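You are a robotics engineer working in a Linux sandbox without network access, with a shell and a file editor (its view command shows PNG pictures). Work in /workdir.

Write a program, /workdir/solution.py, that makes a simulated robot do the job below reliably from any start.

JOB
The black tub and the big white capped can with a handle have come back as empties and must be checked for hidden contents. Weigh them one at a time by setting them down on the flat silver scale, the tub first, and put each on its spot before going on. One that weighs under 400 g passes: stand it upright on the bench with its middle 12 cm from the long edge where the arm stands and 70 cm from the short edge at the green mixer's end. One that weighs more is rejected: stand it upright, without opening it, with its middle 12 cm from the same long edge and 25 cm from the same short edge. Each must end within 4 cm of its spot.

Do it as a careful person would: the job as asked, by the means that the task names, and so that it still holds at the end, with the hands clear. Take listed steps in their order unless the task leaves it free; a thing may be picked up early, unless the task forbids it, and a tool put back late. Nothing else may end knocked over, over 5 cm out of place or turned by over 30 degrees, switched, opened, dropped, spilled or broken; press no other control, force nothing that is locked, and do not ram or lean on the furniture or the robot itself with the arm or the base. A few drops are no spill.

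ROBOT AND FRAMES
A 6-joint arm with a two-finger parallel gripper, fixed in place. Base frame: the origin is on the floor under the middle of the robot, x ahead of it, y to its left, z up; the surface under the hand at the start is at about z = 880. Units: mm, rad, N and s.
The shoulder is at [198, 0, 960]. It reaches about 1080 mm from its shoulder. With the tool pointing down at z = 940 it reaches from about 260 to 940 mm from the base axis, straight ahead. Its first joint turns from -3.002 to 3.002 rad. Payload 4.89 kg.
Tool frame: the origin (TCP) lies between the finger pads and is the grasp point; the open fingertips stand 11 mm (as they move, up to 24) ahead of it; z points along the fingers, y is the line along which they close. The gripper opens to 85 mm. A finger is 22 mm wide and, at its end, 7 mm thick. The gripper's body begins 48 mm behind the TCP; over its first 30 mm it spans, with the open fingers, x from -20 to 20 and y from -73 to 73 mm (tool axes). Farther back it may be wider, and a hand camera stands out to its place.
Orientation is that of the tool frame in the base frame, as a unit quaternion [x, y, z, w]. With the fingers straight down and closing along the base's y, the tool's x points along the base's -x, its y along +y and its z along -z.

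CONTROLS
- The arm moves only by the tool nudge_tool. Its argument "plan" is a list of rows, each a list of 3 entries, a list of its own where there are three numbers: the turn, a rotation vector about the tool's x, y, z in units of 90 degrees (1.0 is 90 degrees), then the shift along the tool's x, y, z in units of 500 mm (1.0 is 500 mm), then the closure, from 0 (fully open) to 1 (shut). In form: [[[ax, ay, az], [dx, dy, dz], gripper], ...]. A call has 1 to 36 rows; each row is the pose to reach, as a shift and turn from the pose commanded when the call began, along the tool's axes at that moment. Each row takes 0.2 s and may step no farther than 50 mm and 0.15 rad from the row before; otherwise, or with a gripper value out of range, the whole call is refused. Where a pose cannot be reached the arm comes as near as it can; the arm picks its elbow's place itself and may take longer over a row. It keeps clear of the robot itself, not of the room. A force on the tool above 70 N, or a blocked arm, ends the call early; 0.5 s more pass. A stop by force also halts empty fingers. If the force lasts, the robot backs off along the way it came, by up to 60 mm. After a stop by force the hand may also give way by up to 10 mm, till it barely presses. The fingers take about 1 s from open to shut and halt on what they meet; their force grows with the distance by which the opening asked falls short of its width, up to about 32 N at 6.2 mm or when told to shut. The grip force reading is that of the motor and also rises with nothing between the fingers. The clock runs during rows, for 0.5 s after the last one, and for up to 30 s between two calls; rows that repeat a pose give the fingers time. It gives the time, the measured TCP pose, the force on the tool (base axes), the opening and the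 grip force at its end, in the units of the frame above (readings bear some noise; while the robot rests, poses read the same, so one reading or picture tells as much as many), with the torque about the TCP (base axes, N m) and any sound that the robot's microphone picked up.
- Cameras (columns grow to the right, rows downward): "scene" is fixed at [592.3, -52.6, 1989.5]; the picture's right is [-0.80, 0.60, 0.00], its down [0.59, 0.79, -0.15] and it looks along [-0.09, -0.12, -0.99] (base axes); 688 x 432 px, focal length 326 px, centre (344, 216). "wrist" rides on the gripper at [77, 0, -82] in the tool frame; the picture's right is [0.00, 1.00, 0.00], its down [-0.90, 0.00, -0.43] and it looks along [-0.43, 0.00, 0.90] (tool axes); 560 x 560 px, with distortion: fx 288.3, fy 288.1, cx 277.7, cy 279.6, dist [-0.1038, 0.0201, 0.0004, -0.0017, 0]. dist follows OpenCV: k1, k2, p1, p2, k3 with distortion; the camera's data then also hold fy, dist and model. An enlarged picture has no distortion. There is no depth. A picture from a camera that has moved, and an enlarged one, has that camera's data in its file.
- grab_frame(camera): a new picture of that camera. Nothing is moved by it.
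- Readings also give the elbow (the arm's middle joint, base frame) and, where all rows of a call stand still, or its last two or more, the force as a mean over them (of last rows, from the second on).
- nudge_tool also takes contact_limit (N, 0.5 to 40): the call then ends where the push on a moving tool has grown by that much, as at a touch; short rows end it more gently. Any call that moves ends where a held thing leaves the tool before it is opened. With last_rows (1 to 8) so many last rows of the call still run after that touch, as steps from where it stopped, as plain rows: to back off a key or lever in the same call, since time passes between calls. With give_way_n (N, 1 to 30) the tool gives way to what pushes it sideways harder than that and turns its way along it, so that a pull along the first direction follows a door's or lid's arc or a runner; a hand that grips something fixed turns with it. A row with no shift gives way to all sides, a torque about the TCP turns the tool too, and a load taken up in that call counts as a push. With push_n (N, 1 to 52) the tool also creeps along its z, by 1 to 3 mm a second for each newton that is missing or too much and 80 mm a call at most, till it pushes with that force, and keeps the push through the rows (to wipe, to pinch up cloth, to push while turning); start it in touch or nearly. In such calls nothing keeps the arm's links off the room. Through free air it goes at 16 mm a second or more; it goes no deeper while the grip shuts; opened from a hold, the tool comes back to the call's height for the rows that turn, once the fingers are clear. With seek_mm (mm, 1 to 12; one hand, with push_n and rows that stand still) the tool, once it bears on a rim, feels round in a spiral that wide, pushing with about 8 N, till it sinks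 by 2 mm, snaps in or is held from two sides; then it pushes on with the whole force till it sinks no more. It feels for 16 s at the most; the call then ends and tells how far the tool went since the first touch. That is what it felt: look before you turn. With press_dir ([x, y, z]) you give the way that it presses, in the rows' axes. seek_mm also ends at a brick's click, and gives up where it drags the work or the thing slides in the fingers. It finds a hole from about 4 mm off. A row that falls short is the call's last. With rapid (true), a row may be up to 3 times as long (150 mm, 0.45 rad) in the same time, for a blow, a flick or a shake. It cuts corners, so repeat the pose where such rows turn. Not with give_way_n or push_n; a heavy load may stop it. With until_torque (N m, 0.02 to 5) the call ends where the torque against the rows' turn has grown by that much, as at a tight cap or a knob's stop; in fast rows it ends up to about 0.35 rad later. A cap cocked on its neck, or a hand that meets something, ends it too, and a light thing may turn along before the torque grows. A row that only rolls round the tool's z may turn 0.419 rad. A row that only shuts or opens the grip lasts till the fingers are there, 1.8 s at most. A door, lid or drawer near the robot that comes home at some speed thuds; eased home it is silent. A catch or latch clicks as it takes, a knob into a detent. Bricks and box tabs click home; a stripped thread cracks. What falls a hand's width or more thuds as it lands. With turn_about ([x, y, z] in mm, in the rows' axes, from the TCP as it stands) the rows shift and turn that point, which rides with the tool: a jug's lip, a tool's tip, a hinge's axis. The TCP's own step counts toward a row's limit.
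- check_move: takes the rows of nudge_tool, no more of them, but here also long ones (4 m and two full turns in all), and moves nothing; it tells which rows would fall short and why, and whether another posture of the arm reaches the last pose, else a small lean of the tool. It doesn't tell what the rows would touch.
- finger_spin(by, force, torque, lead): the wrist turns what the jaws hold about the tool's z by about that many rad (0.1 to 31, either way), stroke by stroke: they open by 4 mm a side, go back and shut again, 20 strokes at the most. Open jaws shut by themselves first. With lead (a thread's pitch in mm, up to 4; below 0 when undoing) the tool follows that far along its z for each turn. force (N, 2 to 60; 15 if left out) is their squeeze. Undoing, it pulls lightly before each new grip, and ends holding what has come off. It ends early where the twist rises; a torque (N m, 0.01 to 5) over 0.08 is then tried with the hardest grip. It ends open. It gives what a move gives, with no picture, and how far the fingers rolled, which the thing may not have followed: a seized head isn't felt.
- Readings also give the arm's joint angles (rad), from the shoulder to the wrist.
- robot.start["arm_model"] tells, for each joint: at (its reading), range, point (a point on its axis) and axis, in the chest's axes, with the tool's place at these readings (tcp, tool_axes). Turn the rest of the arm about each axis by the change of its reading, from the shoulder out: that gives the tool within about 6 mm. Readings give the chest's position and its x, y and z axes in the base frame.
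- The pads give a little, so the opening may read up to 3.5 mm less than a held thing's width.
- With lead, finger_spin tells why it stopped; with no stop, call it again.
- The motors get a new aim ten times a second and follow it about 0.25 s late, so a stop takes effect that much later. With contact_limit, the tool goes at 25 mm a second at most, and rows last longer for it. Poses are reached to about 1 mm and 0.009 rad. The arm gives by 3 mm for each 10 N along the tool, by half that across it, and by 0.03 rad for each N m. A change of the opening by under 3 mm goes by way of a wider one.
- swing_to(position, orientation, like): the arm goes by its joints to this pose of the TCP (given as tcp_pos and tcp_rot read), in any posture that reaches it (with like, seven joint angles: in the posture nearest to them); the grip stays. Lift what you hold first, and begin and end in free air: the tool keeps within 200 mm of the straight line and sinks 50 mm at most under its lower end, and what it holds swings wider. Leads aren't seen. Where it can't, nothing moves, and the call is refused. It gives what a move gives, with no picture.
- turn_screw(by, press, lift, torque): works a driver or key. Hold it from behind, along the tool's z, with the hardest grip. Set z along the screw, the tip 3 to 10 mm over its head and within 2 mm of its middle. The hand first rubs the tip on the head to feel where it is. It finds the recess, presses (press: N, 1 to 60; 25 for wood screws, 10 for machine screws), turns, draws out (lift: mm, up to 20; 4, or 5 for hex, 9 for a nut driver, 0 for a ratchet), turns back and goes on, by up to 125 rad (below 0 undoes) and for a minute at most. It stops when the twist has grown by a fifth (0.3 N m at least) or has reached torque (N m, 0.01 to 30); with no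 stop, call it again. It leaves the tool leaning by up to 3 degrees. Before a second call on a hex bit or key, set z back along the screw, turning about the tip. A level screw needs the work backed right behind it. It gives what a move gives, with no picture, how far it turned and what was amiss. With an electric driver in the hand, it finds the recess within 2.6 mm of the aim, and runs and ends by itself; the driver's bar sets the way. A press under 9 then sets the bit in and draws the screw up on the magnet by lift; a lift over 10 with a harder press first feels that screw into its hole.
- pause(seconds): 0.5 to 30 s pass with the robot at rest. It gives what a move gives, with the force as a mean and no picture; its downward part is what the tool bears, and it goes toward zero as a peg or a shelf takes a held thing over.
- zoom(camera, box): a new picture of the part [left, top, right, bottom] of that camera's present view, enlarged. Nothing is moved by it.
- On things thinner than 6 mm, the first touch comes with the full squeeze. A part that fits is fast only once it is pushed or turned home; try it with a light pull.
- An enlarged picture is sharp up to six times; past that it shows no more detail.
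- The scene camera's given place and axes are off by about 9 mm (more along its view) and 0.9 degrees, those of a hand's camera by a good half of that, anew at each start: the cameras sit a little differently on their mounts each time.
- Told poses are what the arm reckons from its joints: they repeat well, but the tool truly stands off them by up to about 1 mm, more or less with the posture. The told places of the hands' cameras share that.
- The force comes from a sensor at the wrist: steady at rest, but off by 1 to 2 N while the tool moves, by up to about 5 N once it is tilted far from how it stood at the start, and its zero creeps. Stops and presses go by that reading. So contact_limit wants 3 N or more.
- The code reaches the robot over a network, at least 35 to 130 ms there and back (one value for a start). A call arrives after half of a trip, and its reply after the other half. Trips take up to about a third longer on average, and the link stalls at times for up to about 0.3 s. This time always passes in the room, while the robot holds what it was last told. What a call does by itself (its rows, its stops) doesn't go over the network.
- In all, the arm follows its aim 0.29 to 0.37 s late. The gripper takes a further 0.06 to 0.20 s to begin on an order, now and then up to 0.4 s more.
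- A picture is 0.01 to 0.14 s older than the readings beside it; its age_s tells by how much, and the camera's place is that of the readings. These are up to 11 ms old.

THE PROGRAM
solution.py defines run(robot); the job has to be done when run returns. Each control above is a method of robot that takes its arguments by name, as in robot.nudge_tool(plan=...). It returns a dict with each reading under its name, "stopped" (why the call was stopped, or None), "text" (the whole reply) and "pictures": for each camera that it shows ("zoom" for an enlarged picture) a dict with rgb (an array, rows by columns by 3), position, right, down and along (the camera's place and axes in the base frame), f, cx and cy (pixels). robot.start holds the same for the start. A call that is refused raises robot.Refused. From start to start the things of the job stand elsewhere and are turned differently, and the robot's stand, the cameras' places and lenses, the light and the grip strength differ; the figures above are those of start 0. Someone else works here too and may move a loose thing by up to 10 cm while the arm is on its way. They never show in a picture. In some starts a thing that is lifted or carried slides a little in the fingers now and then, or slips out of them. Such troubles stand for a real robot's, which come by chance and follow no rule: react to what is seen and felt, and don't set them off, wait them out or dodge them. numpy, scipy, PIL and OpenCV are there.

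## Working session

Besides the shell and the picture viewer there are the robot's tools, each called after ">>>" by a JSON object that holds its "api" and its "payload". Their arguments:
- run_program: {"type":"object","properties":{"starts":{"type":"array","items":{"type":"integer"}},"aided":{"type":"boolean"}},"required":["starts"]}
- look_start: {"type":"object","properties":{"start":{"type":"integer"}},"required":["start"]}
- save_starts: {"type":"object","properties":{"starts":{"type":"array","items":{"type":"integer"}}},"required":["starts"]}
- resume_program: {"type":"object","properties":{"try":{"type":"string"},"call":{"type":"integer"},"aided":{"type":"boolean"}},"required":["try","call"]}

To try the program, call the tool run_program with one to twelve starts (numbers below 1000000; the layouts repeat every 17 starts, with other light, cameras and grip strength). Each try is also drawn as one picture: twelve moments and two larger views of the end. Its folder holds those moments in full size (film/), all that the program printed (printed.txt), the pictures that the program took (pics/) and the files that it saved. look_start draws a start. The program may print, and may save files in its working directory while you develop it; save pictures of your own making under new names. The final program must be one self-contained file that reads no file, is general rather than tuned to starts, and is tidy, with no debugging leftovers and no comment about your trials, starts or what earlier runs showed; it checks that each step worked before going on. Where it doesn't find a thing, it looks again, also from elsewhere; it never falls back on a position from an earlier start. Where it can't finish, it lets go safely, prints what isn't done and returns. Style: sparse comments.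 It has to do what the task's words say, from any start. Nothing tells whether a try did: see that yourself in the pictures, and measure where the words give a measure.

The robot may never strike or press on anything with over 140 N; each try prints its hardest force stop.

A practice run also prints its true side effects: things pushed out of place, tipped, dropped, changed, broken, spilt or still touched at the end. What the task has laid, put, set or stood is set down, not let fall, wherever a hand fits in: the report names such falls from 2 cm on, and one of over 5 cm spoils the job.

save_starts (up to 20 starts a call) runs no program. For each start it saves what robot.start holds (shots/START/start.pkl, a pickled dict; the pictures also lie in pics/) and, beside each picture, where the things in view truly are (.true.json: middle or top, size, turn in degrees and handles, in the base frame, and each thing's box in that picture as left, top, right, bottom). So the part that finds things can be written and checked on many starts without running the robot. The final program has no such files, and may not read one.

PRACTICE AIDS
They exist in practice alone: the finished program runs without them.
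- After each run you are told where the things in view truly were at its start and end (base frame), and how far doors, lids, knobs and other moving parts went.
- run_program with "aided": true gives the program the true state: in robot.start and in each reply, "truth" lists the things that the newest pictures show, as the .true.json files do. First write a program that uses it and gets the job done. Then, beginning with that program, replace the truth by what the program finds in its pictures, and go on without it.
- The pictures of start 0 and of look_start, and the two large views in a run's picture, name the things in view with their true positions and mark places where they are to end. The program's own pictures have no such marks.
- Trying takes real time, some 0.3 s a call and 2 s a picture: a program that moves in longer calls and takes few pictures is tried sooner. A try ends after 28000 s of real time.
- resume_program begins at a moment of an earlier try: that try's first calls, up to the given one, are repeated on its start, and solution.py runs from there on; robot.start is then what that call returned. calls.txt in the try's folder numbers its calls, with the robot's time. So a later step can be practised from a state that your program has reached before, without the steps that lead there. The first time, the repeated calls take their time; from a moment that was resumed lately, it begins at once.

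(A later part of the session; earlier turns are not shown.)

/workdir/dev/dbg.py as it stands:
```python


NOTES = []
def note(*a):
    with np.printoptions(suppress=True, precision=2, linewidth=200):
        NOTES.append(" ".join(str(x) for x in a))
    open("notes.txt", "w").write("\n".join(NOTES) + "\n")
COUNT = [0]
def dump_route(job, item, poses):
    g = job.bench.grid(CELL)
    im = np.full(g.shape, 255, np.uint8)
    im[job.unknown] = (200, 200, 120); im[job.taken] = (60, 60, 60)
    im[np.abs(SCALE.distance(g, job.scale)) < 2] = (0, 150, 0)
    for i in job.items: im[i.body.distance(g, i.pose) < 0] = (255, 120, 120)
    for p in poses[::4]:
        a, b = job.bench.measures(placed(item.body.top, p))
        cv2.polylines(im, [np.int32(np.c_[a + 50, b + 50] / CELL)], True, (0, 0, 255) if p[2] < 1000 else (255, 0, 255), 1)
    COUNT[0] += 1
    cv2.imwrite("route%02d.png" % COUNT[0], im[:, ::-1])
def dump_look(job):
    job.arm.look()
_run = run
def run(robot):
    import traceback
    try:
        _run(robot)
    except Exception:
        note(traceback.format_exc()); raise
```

View /workdir/pics/m.png

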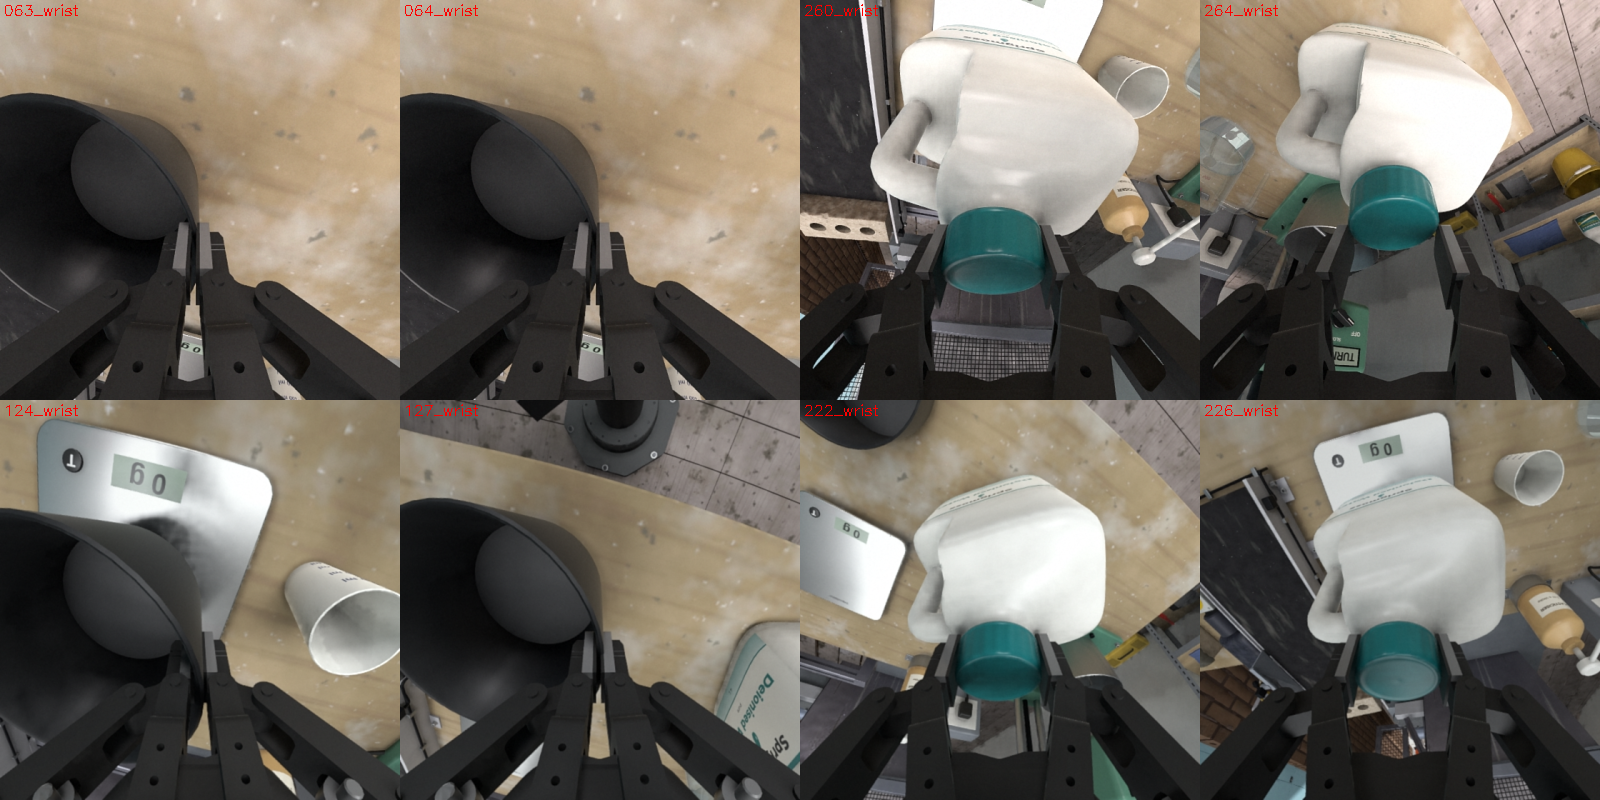

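```bash
cd /workdir && cat dev/build.sh && wc -l dev/p1.py dev/p2.py dev/p3.py dev/dbg.py && cat dev/p1.py
```

```text
#!/bin/bash
cd /workdir
if [ "$1" = final ]; then cat dev/p1.py dev/p2.py dev/p3.py | grep -v '# dbg$' > solution.py
else cat dev/p1.py dev/p2.py dev/p3.py dev/dbg.py > solution.py; fi
python3 -c "import solution" && wc -l solution.py
  322 dev/p1.py
  287 dev/p2.py
  339 dev/p3.py
   28 dev/dbg.py
  976 total
"""Weigh the returned tub and can, and stand each on the spot that its weight calls for."""
import copy
import itertools
import re

import cv2
import numpy as np
from scipy import ndimage, sparse
from scipy.interpolate import interp1d
from scipy.optimize import least_squares
from scipy.sparse.csgraph import dijkstra
from scipy.spatial.transform import Rotation

LIMIT_GRAMS = 400
PASS_SPOT = (700, 120)  # from the short edge at the mixer's end, from the long edge
REJECT_SPOT = (250, 120)
BENCH_Z = 880.0
TRAVEL_Z = 1240.0
EASY_REACH = 875.0
LOW_CARRY, HIGH_CARRY = 38.0, 170.0  # clear of the scale, clear of cups and jugs
HOVER, RETREAT = 100.0, 60.0
CELL = 2.5
GOOD_MATCH = 0.38
UP = np.array([0.0, 0.0, 1.0])

# Weights of log red, green and blue that bring out a colour.
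LIGHT = np.float32([1, 1, 1]) / 3
YELLOW = np.float32([0.5, 0.5, -1])
RED = np.float32([1, -1, 0])
TEAL = np.float32([-1, 0.5, 0.5])
PALE = np.float32([-0.3, -0.3, 1])

# Where the open gripper shows in the wrist picture.
GRIPPER_OUTLINE = np.array([[0, 385], [65, 375], [115, 305], [205, 305], [215, 465], [345, 465],
                            [355, 305], [445, 305], [495, 375], [560, 385], [560, 560], [0, 560]])

GLYPH_NAMES = "0123456789g"
GLYPH_SHEET = """
..####.. ..+##... ..####+. ..####+. ....##+. .######. ..+###+. ######## .+####+. .+####.. .+###.##
.######. .####... .######+ .######+ ...+##+. +######. .######. ######## .##++##+ +######. +##++###
+##..##+ ##.##... +##..### ##+..### ...###+. +#+..... +##..+#+ .....+#+ +#+..+#+ ##+..##+ ##+..+##
##+..+## +..##... .+...+## .....+## ..+#+#+. +#+..... ##+..... .....##. +#+..+#+ ##...+## ##+...##
##...+## ...##... .....##+ .....##+ ..#+.#+. +#####.. ##.+#+.. ....##+. .##..##. ##+..+## ##....##
##....## ...##... ....+##. ...###+. .##..#+. +######. #######. ...+##.. .+####+. ###..### ##+...##
##....## ...##... ...###.. ...####. .#+..#+. +#+..### ###..### ...##+.. .##++##. .####### +##..###
##...+## ...##... ..###... .....+## ##..+##. .....+## ##+...## ..+##... ##+..+## ..##+.## .#######
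##+..+## ...##... .###.... ++....## ######## ......## ##+...## ..##+... ##....## .....+## ..++..##
+##..##+ ...##... +##..... ##+..+## +++++##+ ##+..### +##..+## ..##+... ##+..+## +#+..##+ .+...+##
.######. ######## ######## +######+ .....#+. +######. .######. ..##.... +##++##+ +######. +##++##+
..####.. ######## ######## .+####+. .....#+. .+####.. ..####.. ..##.... .+####+. .+###+.. .+####+.
"""


class Unfinished(Exception):
    """A step could not be done."""


def heading(angle):
    angle = np.asarray(angle, float)
    return np.stack([np.cos(angle), np.sin(angle), np.zeros_like(angle)], -1)


def azimuth(vector):
    return np.arctan2(vector[..., 1], vector[..., 0])


def wrap(angle, period=2 * np.pi):
    return (angle + period / 2) % period - period / 2


def apart(a, b):
    return np.hypot(a[..., 0] - b[..., 0], a[..., 1] - b[..., 1])


def placed(points, pose):
    """A thing's own points in the base frame; a pose is x, y, z of its foot and its yaw."""
    pose = np.asarray(pose, float)[..., None, :]
    x, y = heading(pose[..., 3]), heading(pose[..., 3] + np.pi / 2)
    return pose[..., :3] + points[..., :1] * x + points[..., 1:2] * y + points[..., 2:] * UP


def blur(image, sigma):
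    return cv2.GaussianBlur(image, (0, 0), sigma)


class View:
    """A picture and the camera that took it."""

    def __init__(self, picture, mount_error=np.zeros(6), shows_gripper=False):
        self.rgb = np.ascontiguousarray(np.asarray(picture["rgb"])[:, :, :3])
        self.log = np.log(blur(self.rgb.astype(np.float32), 0.7) + 8)
        self.clear = np.ones(self.rgb.shape[:2], np.uint8)
        if shows_gripper:
            cv2.fillPoly(self.clear, [GRIPPER_OUTLINE], 0)
        self.told_position = np.array(picture["position"], float)
        axes = np.array([picture["right"], picture["down"], picture["along"]], float)
        self.told_axes = Rotation.from_matrix(axes.T).as_matrix()
        self.focal = np.array([picture["f"], picture.get("fy", picture["f"])], float)
        self.centre = np.array([picture["cx"], picture["cy"]], float)
        self.dist = np.array(picture.get("dist", np.zeros(5)), float)
        self.correct(mount_error)

    def correct(self, mount_error):
        self.position = self.told_position + self.told_axes @ mount_error[:3]
        self.axes = self.told_axes @ Rotation.from_rotvec(mount_error[3:6]).as_matrix()

    def project(self, points):
        local = (points - self.position) @ self.axes
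        depth = np.maximum(local[..., 2], 1e-3)
        x, y = local[..., 0] / depth, local[..., 1] / depth
        r2 = np.minimum(x * x + y * y, 3.5)
        k1, k2, p1, p2, k3 = self.dist
        radial = 1 + r2 * (k1 + r2 * (k2 + r2 * k3))
        pixels = np.stack([x * radial + 2 * p1 * x * y + p2 * (r2 + 2 * x * x),
                           y * radial + 2 * p2 * x * y + p1 * (r2 + 2 * y * y)], -1)
        return np.where(r2[..., None] < 3.5, pixels * self.focal + self.centre, -1e4)

    def bearings(self, pixels):
        matrix = np.eye(3)
        matrix[[0, 1], [0, 1]], matrix[:2, 2] = self.focal, self.centre
        flat = cv2.undistortPointsIter(np.reshape(pixels, (-1, 1, 2)), matrix, self.dist, None, None,
                                       (cv2.TERM_CRITERIA_COUNT, 20, 0))[:, 0]
        rays = np.c_[flat, np.ones(len(flat))]
        return rays / np.linalg.norm(rays, axis=1, keepdims=True)

    def sample(self, points):
        """Log colours at a 2-D array of points, and which of them are in view."""
        pixels = self.project(points).astype(np.float32)
        colours = cv2.remap(self.log, pixels, None, cv2.INTER_LINEAR, borderMode=cv2.BORDER_REPLICATE)
        return colours, cv2.remap(self.clear, pixels, None, cv2.INTER_NEAREST) > 0

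    def without(self, hulls):
        """The same view, with these bodies blanked out."""
        view = copy.copy(self)
        view.clear = self.clear.copy()
        for pixels in map(self.project, hulls):
            pixels = pixels[pixels[:, 0] > -1e4]
            if len(pixels) > 2:
                cv2.fillConvexPoly(view.clear, cv2.convexHull(pixels.astype(np.int32)), 0)
        return view


def calibrate(views):
    """The wrist camera's mounting error and the bench's height, from features that views share."""
    sift = cv2.SIFT_create(1500, contrastThreshold=0.012)
    features = [sift.detectAndCompute(cv2.cvtColor(v.rgb, cv2.COLOR_RGB2GRAY), v.clear) for v in views]
    bearings = [v.bearings([k.pt for k in keys]) for v, (keys, _) in zip(views, features)]
    matches = [(i, j, bearings[i][best.queryIdx], bearings[j][best.trainIdx])
               for i in range(len(views)) for j in range(i)
               for best, second in cv2.BFMatcher().knnMatch(features[i][1], features[j][1], k=2)
               if best.distance < 0.75 * second.distance]
    if len(matches) < 40:
        raise Unfinished("the wrist pictures show too little to measure with")
    first, second, first_rays, second_rays = map(np.array, zip(*matches))

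    def misses(guess):
        for view in views:
            view.correct(guess)
        positions, axes = np.array([v.position for v in views]), np.array([v.axes for v in views])
        p, a = positions[first], np.einsum("nij,nj->ni", axes[first], first_rays)
        q, b = positions[second], np.einsum("nij,nj->ni", axes[second], second_rays)
        baseline = (q - p) / np.linalg.norm(q - p, axis=1, keepdims=True)
        na, nb = np.cross(baseline, a), np.cross(baseline, b)
        pixels = views[0].focal[0] * np.sum(na * b, 1) / np.sqrt(np.sum(na * na + nb * nb, 1))
        on_bench = p + a * (guess[6] - p[:, 2:]) / a[:, 2:] - q - b * (guess[6] - q[:, 2:]) / b[:, 2:]
        return pixels, on_bench[:, :2]

    told = guess = np.r_[np.zeros(6), BENCH_Z]
    doubt = np.array([12, 12, 12, 0.02, 0.02, 0.02, 3])
    for pixel_gate, bench_gate, softness in ((14, 0, 3), (4, 25, 1), (1.5, 6, 0.5), (1.2, 3.5, 0.4)):
        pixels, on_bench = misses(guess)
        good = np.abs(pixels) < pixel_gate
        flat = good & (np.linalg.norm(on_bench, axis=1) < bench_gate)

        def residuals(trial):
            pixels, on_bench = misses(trial)
            return np.r_[pixels[good], on_bench[flat].ravel() / 3, (trial - told) / doubt]

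        guess = least_squares(residuals, guess, loss="cauchy", f_scale=softness, x_scale=doubt).x
    misses(guess)
    return guess[:6], guess[6]


def wood_colour(views):
    """The bench is the one large yellowish thing in view."""
    colours = np.concatenate([v.log[v.clear > 0] for v in views])
    yellow = colours @ YELLOW
    low, high = np.percentile(yellow, [75, 95])
    return np.median(colours[(yellow > low) & (yellow < high)], axis=0)


def find_edge(views, origin, angles, offsets, span, width):
    """The line beyond which the wood begins: its normal's angle, its offset and its contrast."""
    wood = wood_colour(views)
    reach = round(width / (offsets[1] - offsets[0]))
    contrast = np.zeros((len(angles), len(offsets)))
    for row, angle in zip(contrast, angles):
        points = origin + offsets[:, None, None] * heading(angle) + span[:, None] * heading(angle + np.pi / 2)
        for view in views:
            colours, seen = view.sample(points)
            off = colours - wood
            wooden = np.exp(-(off @ YELLOW / 0.13) ** 2 - (off @ RED / 0.08) ** 2 - (off @ LIGHT / 0.8) ** 4)
            sums = np.cumsum(wooden, axis=0)
            step = (sums[2 * reach:] - 2 * sums[reach:-reach] + sums[:-2 * reach]) / reach
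            row[reach:-reach] += np.mean(step * (seen[2 * reach:] & seen[:-2 * reach]), axis=1) / len(views)
    i, j = np.unravel_index(contrast.argmax(), contrast.shape)
    return angles[i], (offsets[j] + offsets[j + 1]) / 2, contrast[i, j]


def mixer_side(views, front, inward):
    """+1 if the green mixer stands to the left of the arm, -1 if to the right, 0 if it isn't seen."""
    wood = wood_colour(views)
    sideways, depth = np.meshgrid(np.arange(-1100, 1101, 10), np.arange(100, 700, 10))
    points = front + sideways[..., None] * heading(inward + np.pi / 2) + depth[..., None] * heading(inward)
    green = np.zeros(depth.shape, bool)
    for view in views:
        colours, seen = view.sample(points)
        off = colours - wood
        green |= seen & (off @ RED < -0.35) & (off[..., 1] - off[..., 2] > -0.12) & (off @ LIGHT > -1.2)
    left, right = np.sum(green & (sideways > 0)), np.sum(green & (sideways < 0))
    return int(np.sign(left - right)) if max(left, right) > 2 * min(left, right) + 100 else 0


class Bench:
    """Measures from the corner where the arm's long edge meets the mixer's short edge."""

    def __init__(self, corner, along, inward):
        self.corner, self.along, self.inward = corner, heading(along), heading(inward)

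    def point(self, along, inward):
        along, inward = np.asarray(along, float)[..., None], np.asarray(inward, float)[..., None]
        return self.corner + along * self.along + inward * self.inward

    def measures(self, points):
        offsets = points[..., :3] - self.corner
        return offsets @ self.along, offsets @ self.inward

    def grid(self, cell):
        return self.point(*np.meshgrid(np.arange(-50, 1500, cell), np.arange(-50, 800, cell)))


class Shape:
    """An upright body with a rounded outline, and the colour in which it stands out."""

    def __init__(self, length, width, corner, heights, colour, taper=0.0, shift=0.0):
        self.half, self.corner, self.heights = np.array([length, width]) / 2, corner, heights
        self.colour = np.float32(colour)
        self.round = corner == length / 2
        rays = heading(np.linspace(0, 2 * np.pi, 64, endpoint=False))
        box = rays / np.max(np.abs(rays[:, :2]) / self.half, axis=1, keepdims=True)
        inner = np.r_[self.half - corner, 0]
        core = np.clip(box, -inner, inner)
        self.normals = (box - core) / np.linalg.norm(box - core, axis=1, keepdims=True)
        self.bottom = core + (corner - taper) * self.normals + [shift, 0, heights[0]]
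        self.top = core + corner * self.normals + [shift, 0, heights[1]]

    def distance(self, points, pose):
        """From the outline, seen from above; below zero within it."""
        offset = points - pose[:3]
        local = np.abs(np.stack([offset @ heading(pose[3]), offset @ heading(pose[3] + np.pi / 2)], -1))
        return np.linalg.norm(np.maximum(local - self.half + self.corner, 0), axis=-1) - self.corner

    def match(self, views, poses, margin):
        """For each pose, how well the silhouette lies on an edge of this colour: up to 1."""
        bottom, top = placed(self.bottom, poses), placed(self.top, poses)
        normals = placed(self.normals, poses) - poses[:, None, :3]
        wall = np.cross(np.cross(UP, normals), top - bottom)
        total, count = 0.0, 0.0
        for view in views:
            facing = np.sum(wall * (view.position - top), axis=-1, keepdims=True) > 0
            outline = np.where(facing, bottom, top)
            inside, seen_inside = view.sample(outline - margin * normals)
            outside, seen_outside = view.sample(outline + margin * normals)
            step, seen = (inside - outside) @ self.colour, seen_inside & seen_outside
            total = total + np.sum(seen * step / (np.abs(step) + 1), axis=1)
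            count = count + np.sum(seen, axis=1)
        return total / np.maximum(count, 0.4 * len(self.top))

    def fit(self, views, pose, margins, free_height=False):
        """Climbs from a guess to the best pose; also gives the match there."""
        size = np.array([1, 1, free_height, 0 if self.round else 1 / self.half[0]], float)
        moves = np.stack(np.meshgrid(*[[0, -s, s] if s else [0] for s in size]), -1).reshape(-1, 4)
        for margin in margins:
            for stride in (margin / 2, margin / 5):
                for _ in range(12):
                    matches = self.match(views, pose + stride * moves, margin)
                    pose = pose + stride * moves[matches.argmax()]
                    if matches.argmax() == 0:
                        break
        return pose, matches.max()

    def candidates(self, views, ground, cell, level, allowed, count=4):
        """Places on a grid where a patch of this colour and size shows at the height of the top."""
        points = ground.copy()
        points[..., 2] = level + self.heights[1]
        offsets = np.arange(-round(1.6 * self.half[0] / cell), round(1.6 * self.half[0] / cell) + 1) * cell
        radius = np.hypot(*np.meshgrid(offsets, offsets))
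        kernels = [np.float32(radius < 0.9 * self.half.min()),
                   np.float32((radius > 1.15 * self.half.max()) & (radius < 1.6 * self.half.max()))]
        total, weight = 0.0, 0.5
        for view in views:
            colours, seen = view.sample(points)
            seen = np.float32(seen)
            shares = [cv2.filter2D(seen, -1, k / k.sum()) for k in kernels]
            disc, ring = [cv2.filter2D(seen * (colours @ self.colour), -1, k / k.sum()) / (share + 1e-3)
                          for k, share in zip(kernels, shares)]
            trust = np.minimum(*shares) ** 2
            total, weight = total + trust * np.tanh((disc - ring) / 3), weight + trust
        score = np.where(allowed, total / weight, -1)
        peaks = (score == ndimage.maximum_filter(score, len(offsets) // 2)) & (score > 0.02)
        return [np.r_[p[:2], level, 0] for p in points[peaks][np.argsort(-score[peaks])[:count]]]


TUB = Shape(162, 162, 81, (0, 95), -LIGHT / 0.3, taper=11)
RIM = Shape(162, 162, 81, (94, 95), -LIGHT / 0.3)
CAP = Shape(48, 48, 24, (249, 271), TEAL / 0.2)
CAN = Shape(170, 118, 28, (4, 126), PALE / 0.12)
CAN_SHOULDER = Shape(116, 112, 30, (209, 210), PALE / 0.12, shift=-27)  # the handle is on the other side
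SCALE = Shape(230, 200, 18, (17, 18), PALE / 0.12)
SCALE_TOP = 18.0
PAN_OFFSET = 18.0  # from the scale's middle, away from the display
DISPLAY_OFFSET = 85.0
```

```bash
cd /workdir && cat dev/p2.py
```

```text
def find_scale(views, bench):
    """The scale's pose, its yaw pointing from the display to the pan, or None."""
    ground = bench.grid(6)
    fits = []
    for guess in SCALE.candidates(views, ground, 6, bench.corner[2], bench.measures(ground)[1] > 0):
        turned = guess + np.radians(np.arange(0, 180, 10))[:, None] * [0, 0, 0, 1]
        fits.append(SCALE.fit(views, turned[SCALE.match(views, turned, 20).argmax()], (20, 8, 3)))
    pose, match = max(fits, key=lambda fit: fit[1], default=(None, 0))
    if match < 0.45:
        return None

    def lettering(pose):
        samples = [view.sample(display_grid(pose, 2.0, 0)) for view in views]
        return sum(np.std(colours @ LIGHT) for colours, seen in samples if seen.all())

    return max(pose, pose + [0, 0, 0, np.pi], key=lettering)


def display_grid(scale, cell, border):
    """Points on the display, laid out so that its text stands upright."""
    right, down = np.meshgrid(np.arange(-30 - border, 30 + border, cell), np.arange(-12 - border, 12 + border, cell))
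    return placed(np.stack([-DISPLAY_OFFSET - down, -right, np.full_like(right, SCALE_TOP)], -1), scale)


def read_display(view, scale):
    """The grams shown, or None where they can't be made out."""
    cell = 0.2
    rows = [line.split() for line in GLYPH_SHEET.split("\n") if line]
    glyphs = [[".+#".index(c) for row in rows for c in row[i]] for i in range(len(GLYPH_NAMES))]
    colours, seen = view.sample(display_grid(scale, cell, 8))
    if not seen.all():
        return None
    light = np.exp(colours @ LIGHT)
    ink = light / cv2.morphologyEx(light, cv2.MORPH_CLOSE, np.ones((25, 25)))
    height, width = ink.shape
    threshold = (1 + np.percentile(ink[height // 4:-height // 4, width // 4:-width // 4], 4)) / 2
    count, labels, boxes, _ = cv2.connectedComponentsWithStats(np.uint8(ink < threshold), connectivity=4)
    text = ""
    for label in sorted(range(1, count), key=lambda label: boxes[label, 0]):
        x, y, w, h, area = boxes[label]
        if min(x, y) == 0 or x + w == width or y + h == height or area * cell ** 2 < 4:
            continue
        if h * cell < 4 and 1.4 * h < w < 3 * h and abs(y - height / 2) * cell < 6 and not text:
            text = "-"
        elif 7 < h * cell < 19 and w * cell > 4:
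            patch = cv2.resize(np.float32(labels[y:y + h, x:x + w] == label), (8, 12), interpolation=cv2.INTER_AREA)
            likeness = np.corrcoef(patch.ravel() + 1e-6 * np.arange(patch.size), glyphs)[0, 1:]
            text += GLYPH_NAMES[likeness.argmax()] if likeness.max() > 0.78 else "?"
    return int(text[:-1]) if re.fullmatch(r"-?\d+g", text) else None


def floor_plan(views, ground):
    """Where something stands and where that can't be told: bare bench looks alike from all sides."""
    looks = []
    for view in views:
        colours, seen = view.sample(ground)
        slant = (view.position - ground)[..., :2] / (view.position[2] - ground[..., 2:])
        look = blur(np.dstack([colours @ LIGHT, 2 * colours @ YELLOW]), 1.3)
        looks.append((look, ndimage.binary_erosion(seen, iterations=2), slant))
    unlike = np.full(ground.shape[:2], np.inf)
    for (look_a, seen_a, slant_a), (look_b, seen_b, slant_b) in itertools.combinations(looks, 2):
        both = seen_a & seen_b & (np.linalg.norm(slant_a - slant_b, axis=-1) > 0.3)
        if both.sum() < 500:
            continue
        change = look_a - look_b
        change -= np.median(change[both], axis=0)
        calm = np.float32(both & (np.abs(change) < [0.25, 0.16]).all(axis=-1))
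        change -= blur(change * calm[..., None], 14) / (blur(calm, 14)[..., None] + 0.02)
        energy = blur(both * np.sum(change ** 2, axis=-1), 3) / (blur(np.float32(both), 3) + 1e-3)
        unlike = np.where(both, np.minimum(unlike, np.sqrt(energy)), unlike)
    unknown = np.isinf(unlike)
    taken = ndimage.binary_opening((unlike > 0.038) & ~unknown, iterations=3)
    return ndimage.binary_fill_holes(taken), unknown


def cheapest_path(cost, start, goal, final_cost, cell):
    """Through a grid of (turn, row, column), in which the turns wrap around."""
    nodes = np.arange(cost.size).reshape(cost.shape)
    links = [(nodes[:, :, :-1], nodes[:, :, 1:], cell), (nodes[:, :-1], nodes[:, 1:], cell),
             (nodes[:, :-1, :-1], nodes[:, 1:, 1:], 1.414 * cell), (nodes[:, :-1, 1:], nodes[:, 1:, :-1], 1.414 * cell),
             (nodes, np.roll(nodes, 1, axis=0), 2 * cell)]
    tails, heads = (np.concatenate([link[end].ravel() for link in links]) for end in (0, 1))
    lengths = np.concatenate([np.full(link[0].size, link[2]) for link in links])
    graph = sparse.csr_matrix((lengths * (cost.flat[tails] + cost.flat[heads]) / 2, (tails, heads)), (cost.size,) * 2)
    totals, before = dijkstra(graph, directed=False, indices=nodes[(0, *start)], return_predecessors=True)
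    ends = nodes[(slice(None), *goal)]
    path = [ends[np.argmin(totals[ends] + final_cost)]]
    while before[path[-1]] >= 0:
        path.append(before[path[-1]])
    return np.unravel_index(path[::-1], cost.shape)


def orientation(poses):
    """A hand pose is x, y, z and three angles: where its camera looks, its lean back and its roll."""
    return Rotation.from_euler("ZYX", poses[..., 3:]) * Rotation.from_euler("y", np.pi)


def backed(poses, distance):
    """The hand drawn back along its fingers."""
    shift = orientation(poses).apply([0, 0, -distance])
    return poses + np.concatenate([shift, 0 * shift], axis=-1)


class Arm:
    def __init__(self, robot):
        self.robot, self.reading, self.closure = robot, robot.start, 0.0
        self.shoulder = np.array(robot.start["chest position"]) + robot.start["arm_model"]["point"][0]
        self.mount_error = np.zeros(6)

    @property
    def pose(self):
        turn = Rotation.from_quat(self.reading["tcp_rot"]) * Rotation.from_euler("y", np.pi)
        return np.r_[self.reading["tcp_pos"], turn.as_euler("ZYX")]

    def outward(self, points):
        return azimuth(points[..., :3] - self.shoulder)

    def path(self, poses):
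        """From here through the poses, turning the way that keeps the wrist within its range."""
        path = np.vstack([self.pose, poses])
        outward = np.unwrap(self.outward(path))
        path[:, 3] = outward + wrap(path[:, 3] - outward)
        return path

    def rows(self, poses):
        back = orientation(self.pose).inv()
        turns = (back * orientation(poses)).as_rotvec() / (np.pi / 2)
        for before, turn in zip(turns, turns[1:]):
            if np.linalg.norm(turn - before) > 2:  # past half a turn
                turn *= 1 - 4 / np.linalg.norm(turn)
        shifts = back.apply(poses[:, :3] - self.pose[:3]) / 500
        return [[turn.tolist(), shift.tolist(), self.closure] for turn, shift in zip(turns, shifts)]

    @staticmethod
    def paced(path, step, turn):
        """The path as a function of the number of rows, and how many it takes."""
        strides = np.diff(path, axis=0)
        rows = np.maximum(np.linalg.norm(strides[:, :3], axis=1) / step, np.linalg.norm(strides[:, 3:], axis=1) / turn)
        marks = np.r_[0, np.cumsum(rows + 1e-6)]
        return interp1d(marks, path, axis=0, fill_value="extrapolate"), marks[-1]

    def reaches(self, poses):
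        path = self.path(poses)
        while 2 * len(path) <= 30:
            path = np.insert(path, np.arange(1, len(path)), (path[:-1] + path[1:]) / 2, axis=0)
        try:
            reply = self.robot.check_move(plan=self.rows(path[1:]))
            if reply.get("would fall short"):  # dbg
                note("  check", len(path) - 1, path[-1, :4].round(1), reply["text"][18:130])  # dbg
            return not reply.get("would fall short")
        except self.robot.Refused as refusal:
            note("  refused", refusal)  # dbg
            return False

    def follow(self, poses, step=40.0, turn=0.12, **options):
        """Starts and ends gently; tells whether the hand got there."""
        pose_at, length = self.paced(self.path(poses), step, turn)
        stops = np.linspace(0, length, int(length // 22) + 2)
        for begin, end in zip(stops, stops[1:]):
            phases = np.linspace(0, np.pi, int((end - begin) * np.pi / 2) + 2)[1:]
            stretch = pose_at(begin + (end - begin) * (1 - np.cos(phases)) / 2)
            self.reading = self.robot.nudge_tool(plan=self.rows(stretch), **options)
            askew = (orientation(self.pose).inv() * orientation(stretch[-1])).magnitude()
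            if self.reading["stopped"] or np.linalg.norm(self.pose[:3] - stretch[-1, :3]) > 15 or askew > 0.08:
                return False
        return True

    def approach(self, pose):
        """The way to a pose, at a height that clears all on the bench."""
        def over(low):
            high = np.r_[low[:2], max(low[2], TRAVEL_Z), low[3:]]
            for _ in range(30):
                if self.stretch(high) > max(EASY_REACH, self.stretch(low)):
                    high[:3] -= 10 * heading(self.outward(high))
            return high

        return np.array([over(self.pose), over(pose), pose])

    def travel(self, pose):
        poses = self.approach(pose)
        return self.reaches(poses) and self.follow(poses)

    def stretch(self, poses):
        """How far the wrist is from the shoulder."""
        return np.linalg.norm(backed(poses, 240)[..., :3] - self.shoulder, axis=-1)

    def lower(self, depth, limit):
        """Creeps down until a touch."""
        while depth > 0:
            drops = np.arange(1.5, min(depth, 52) + 1.5, 1.5)
            poses = self.pose - drops[:, None] * [0, 0, 1, 0, 0, 0]
            self.reading = self.robot.nudge_tool(plan=self.rows(poses), contact_limit=limit)
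            if self.reading["stopped"]:
                return True
            depth -= drops[-1]
        return False

    def grip(self, closure):
        self.closure = closure
        for rows in (1, 2):
            self.reading = self.robot.nudge_tool(plan=[[[0, 0, 0], [0, 0, 0], closure]] * rows)

    def load(self):
        """The downward force on the hand."""
        self.reading = self.robot.pause(seconds=0.5)
        return -self.reading["ft_force"][2]

    def look(self):
        picture = self.robot.grab_frame(camera="wrist")["pictures"]["wrist"]
        return View(picture, self.mount_error, shows_gripper=True)

    def look_closely(self, points):
        pixels = self.look().project(points).reshape(-1, 2)
        middle, half = pixels.mean(axis=0), max(47, 0.65 * np.ptp(pixels, axis=0).max())
        box = np.clip(np.r_[middle - half, middle + half], 0, 559).round().astype(int).tolist()
        return View(self.robot.zoom(camera="wrist", box=box)["pictures"]["zoom"], self.mount_error)

    def face(self, target, look, height):
        """Brings the target into the clear part of the wrist picture, from as steeply above as it can."""
        for distance in (40, 100, 160, 220, 280, 340):
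            slant = np.arctan2(distance + 60, height + 80 - target[2])
            pose = np.r_[(target - distance * heading(look))[:2], height, look, 0.18 - slant, 0]
            if self.stretch(pose) < EASY_REACH and self.travel(pose):
                return True
        return False


class Item:
    """A thing to be weighed. Its marker is the part by which it is found and gripped."""

    def __init__(self):
        self.pose = None
        self.felt = 0.0  # grams, as the wrist felt them

    def settle(self, views, guess, margins):
        return self.marker.fit(views, guess, margins)

    def find(self, views, bench, level_at, near=None):
        ground = bench.grid(6)
        allowed = bench.measures(ground)[1] > -20
        if near is not None:
            allowed &= apart(ground, near) < 250
        fits = []
        for guess in self.marker.candidates(views, ground, 6, bench.corner[2] + SCALE_TOP / 2, allowed):
            guess = self.marker.fit(views, guess, (12, 6))[0]
            guess[2] = level_at(guess)
            fits.append(self.settle(views, guess, (6, 3)))
        pose, match = max(fits, key=lambda fit: fit[1], default=(None, 0))
        if match > GOOD_MATCH:
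            self.pose = pose
        return match > GOOD_MATCH


class Tub(Item):
    """Pinched by its sloping wall, just under the rim."""
    name, body, marker = "tub", TUB, RIM
    gap = (1, 14)
    styles, twists = (1, -1), np.radians([0, 45, -45, 90, -90])

    def hull(self):
        return placed(np.r_[TUB.bottom, TUB.top] + 5 * np.r_[TUB.normals, TUB.normals], self.pose)

    def hand(self, poses, bearings, side):
        angles = np.c_[bearings + side * np.pi / 2, 0 * bearings, 0 * bearings + side * 0.115]
        return np.c_[poses[:, :3] + 77 * heading(bearings) + 74 * UP, angles]


class Can(Item):
    """Gripped by its cap, under which it hangs straight; a leaning hand reaches farther."""
    name, body, marker = "can", CAN, CAP
    gap = (42, 51)
    styles, twists = np.radians([0, 12, 22, 30, 37]), (0,)

    def settle(self, views, guess, margins):
        pose, cap_match = CAP.fit(views, guess, margins)
        turned = np.c_[np.tile(pose[:3], (180, 1)), np.radians(np.arange(0, 360, 2))]
        matches = CAN.match(views, turned, 5) + CAN_SHOULDER.match(views, turned, 5)
        return turned[matches.argmax()], min(cap_match, 1.8 * matches.max())

    def hull(self):
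        outlines = [CAN.bottom, CAN.top, CAN_SHOULDER.top, CAP.top, CAP.top + [58, 0, -45]]
        return placed(np.concatenate([outline + 5 * CAN.normals for outline in outlines]), self.pose)

    def hand(self, poses, bearings, lean):
        return np.c_[poses[:, :3] + (264 + 3 * lean) * UP, bearings, 0 * bearings - lean, 0 * bearings]
```

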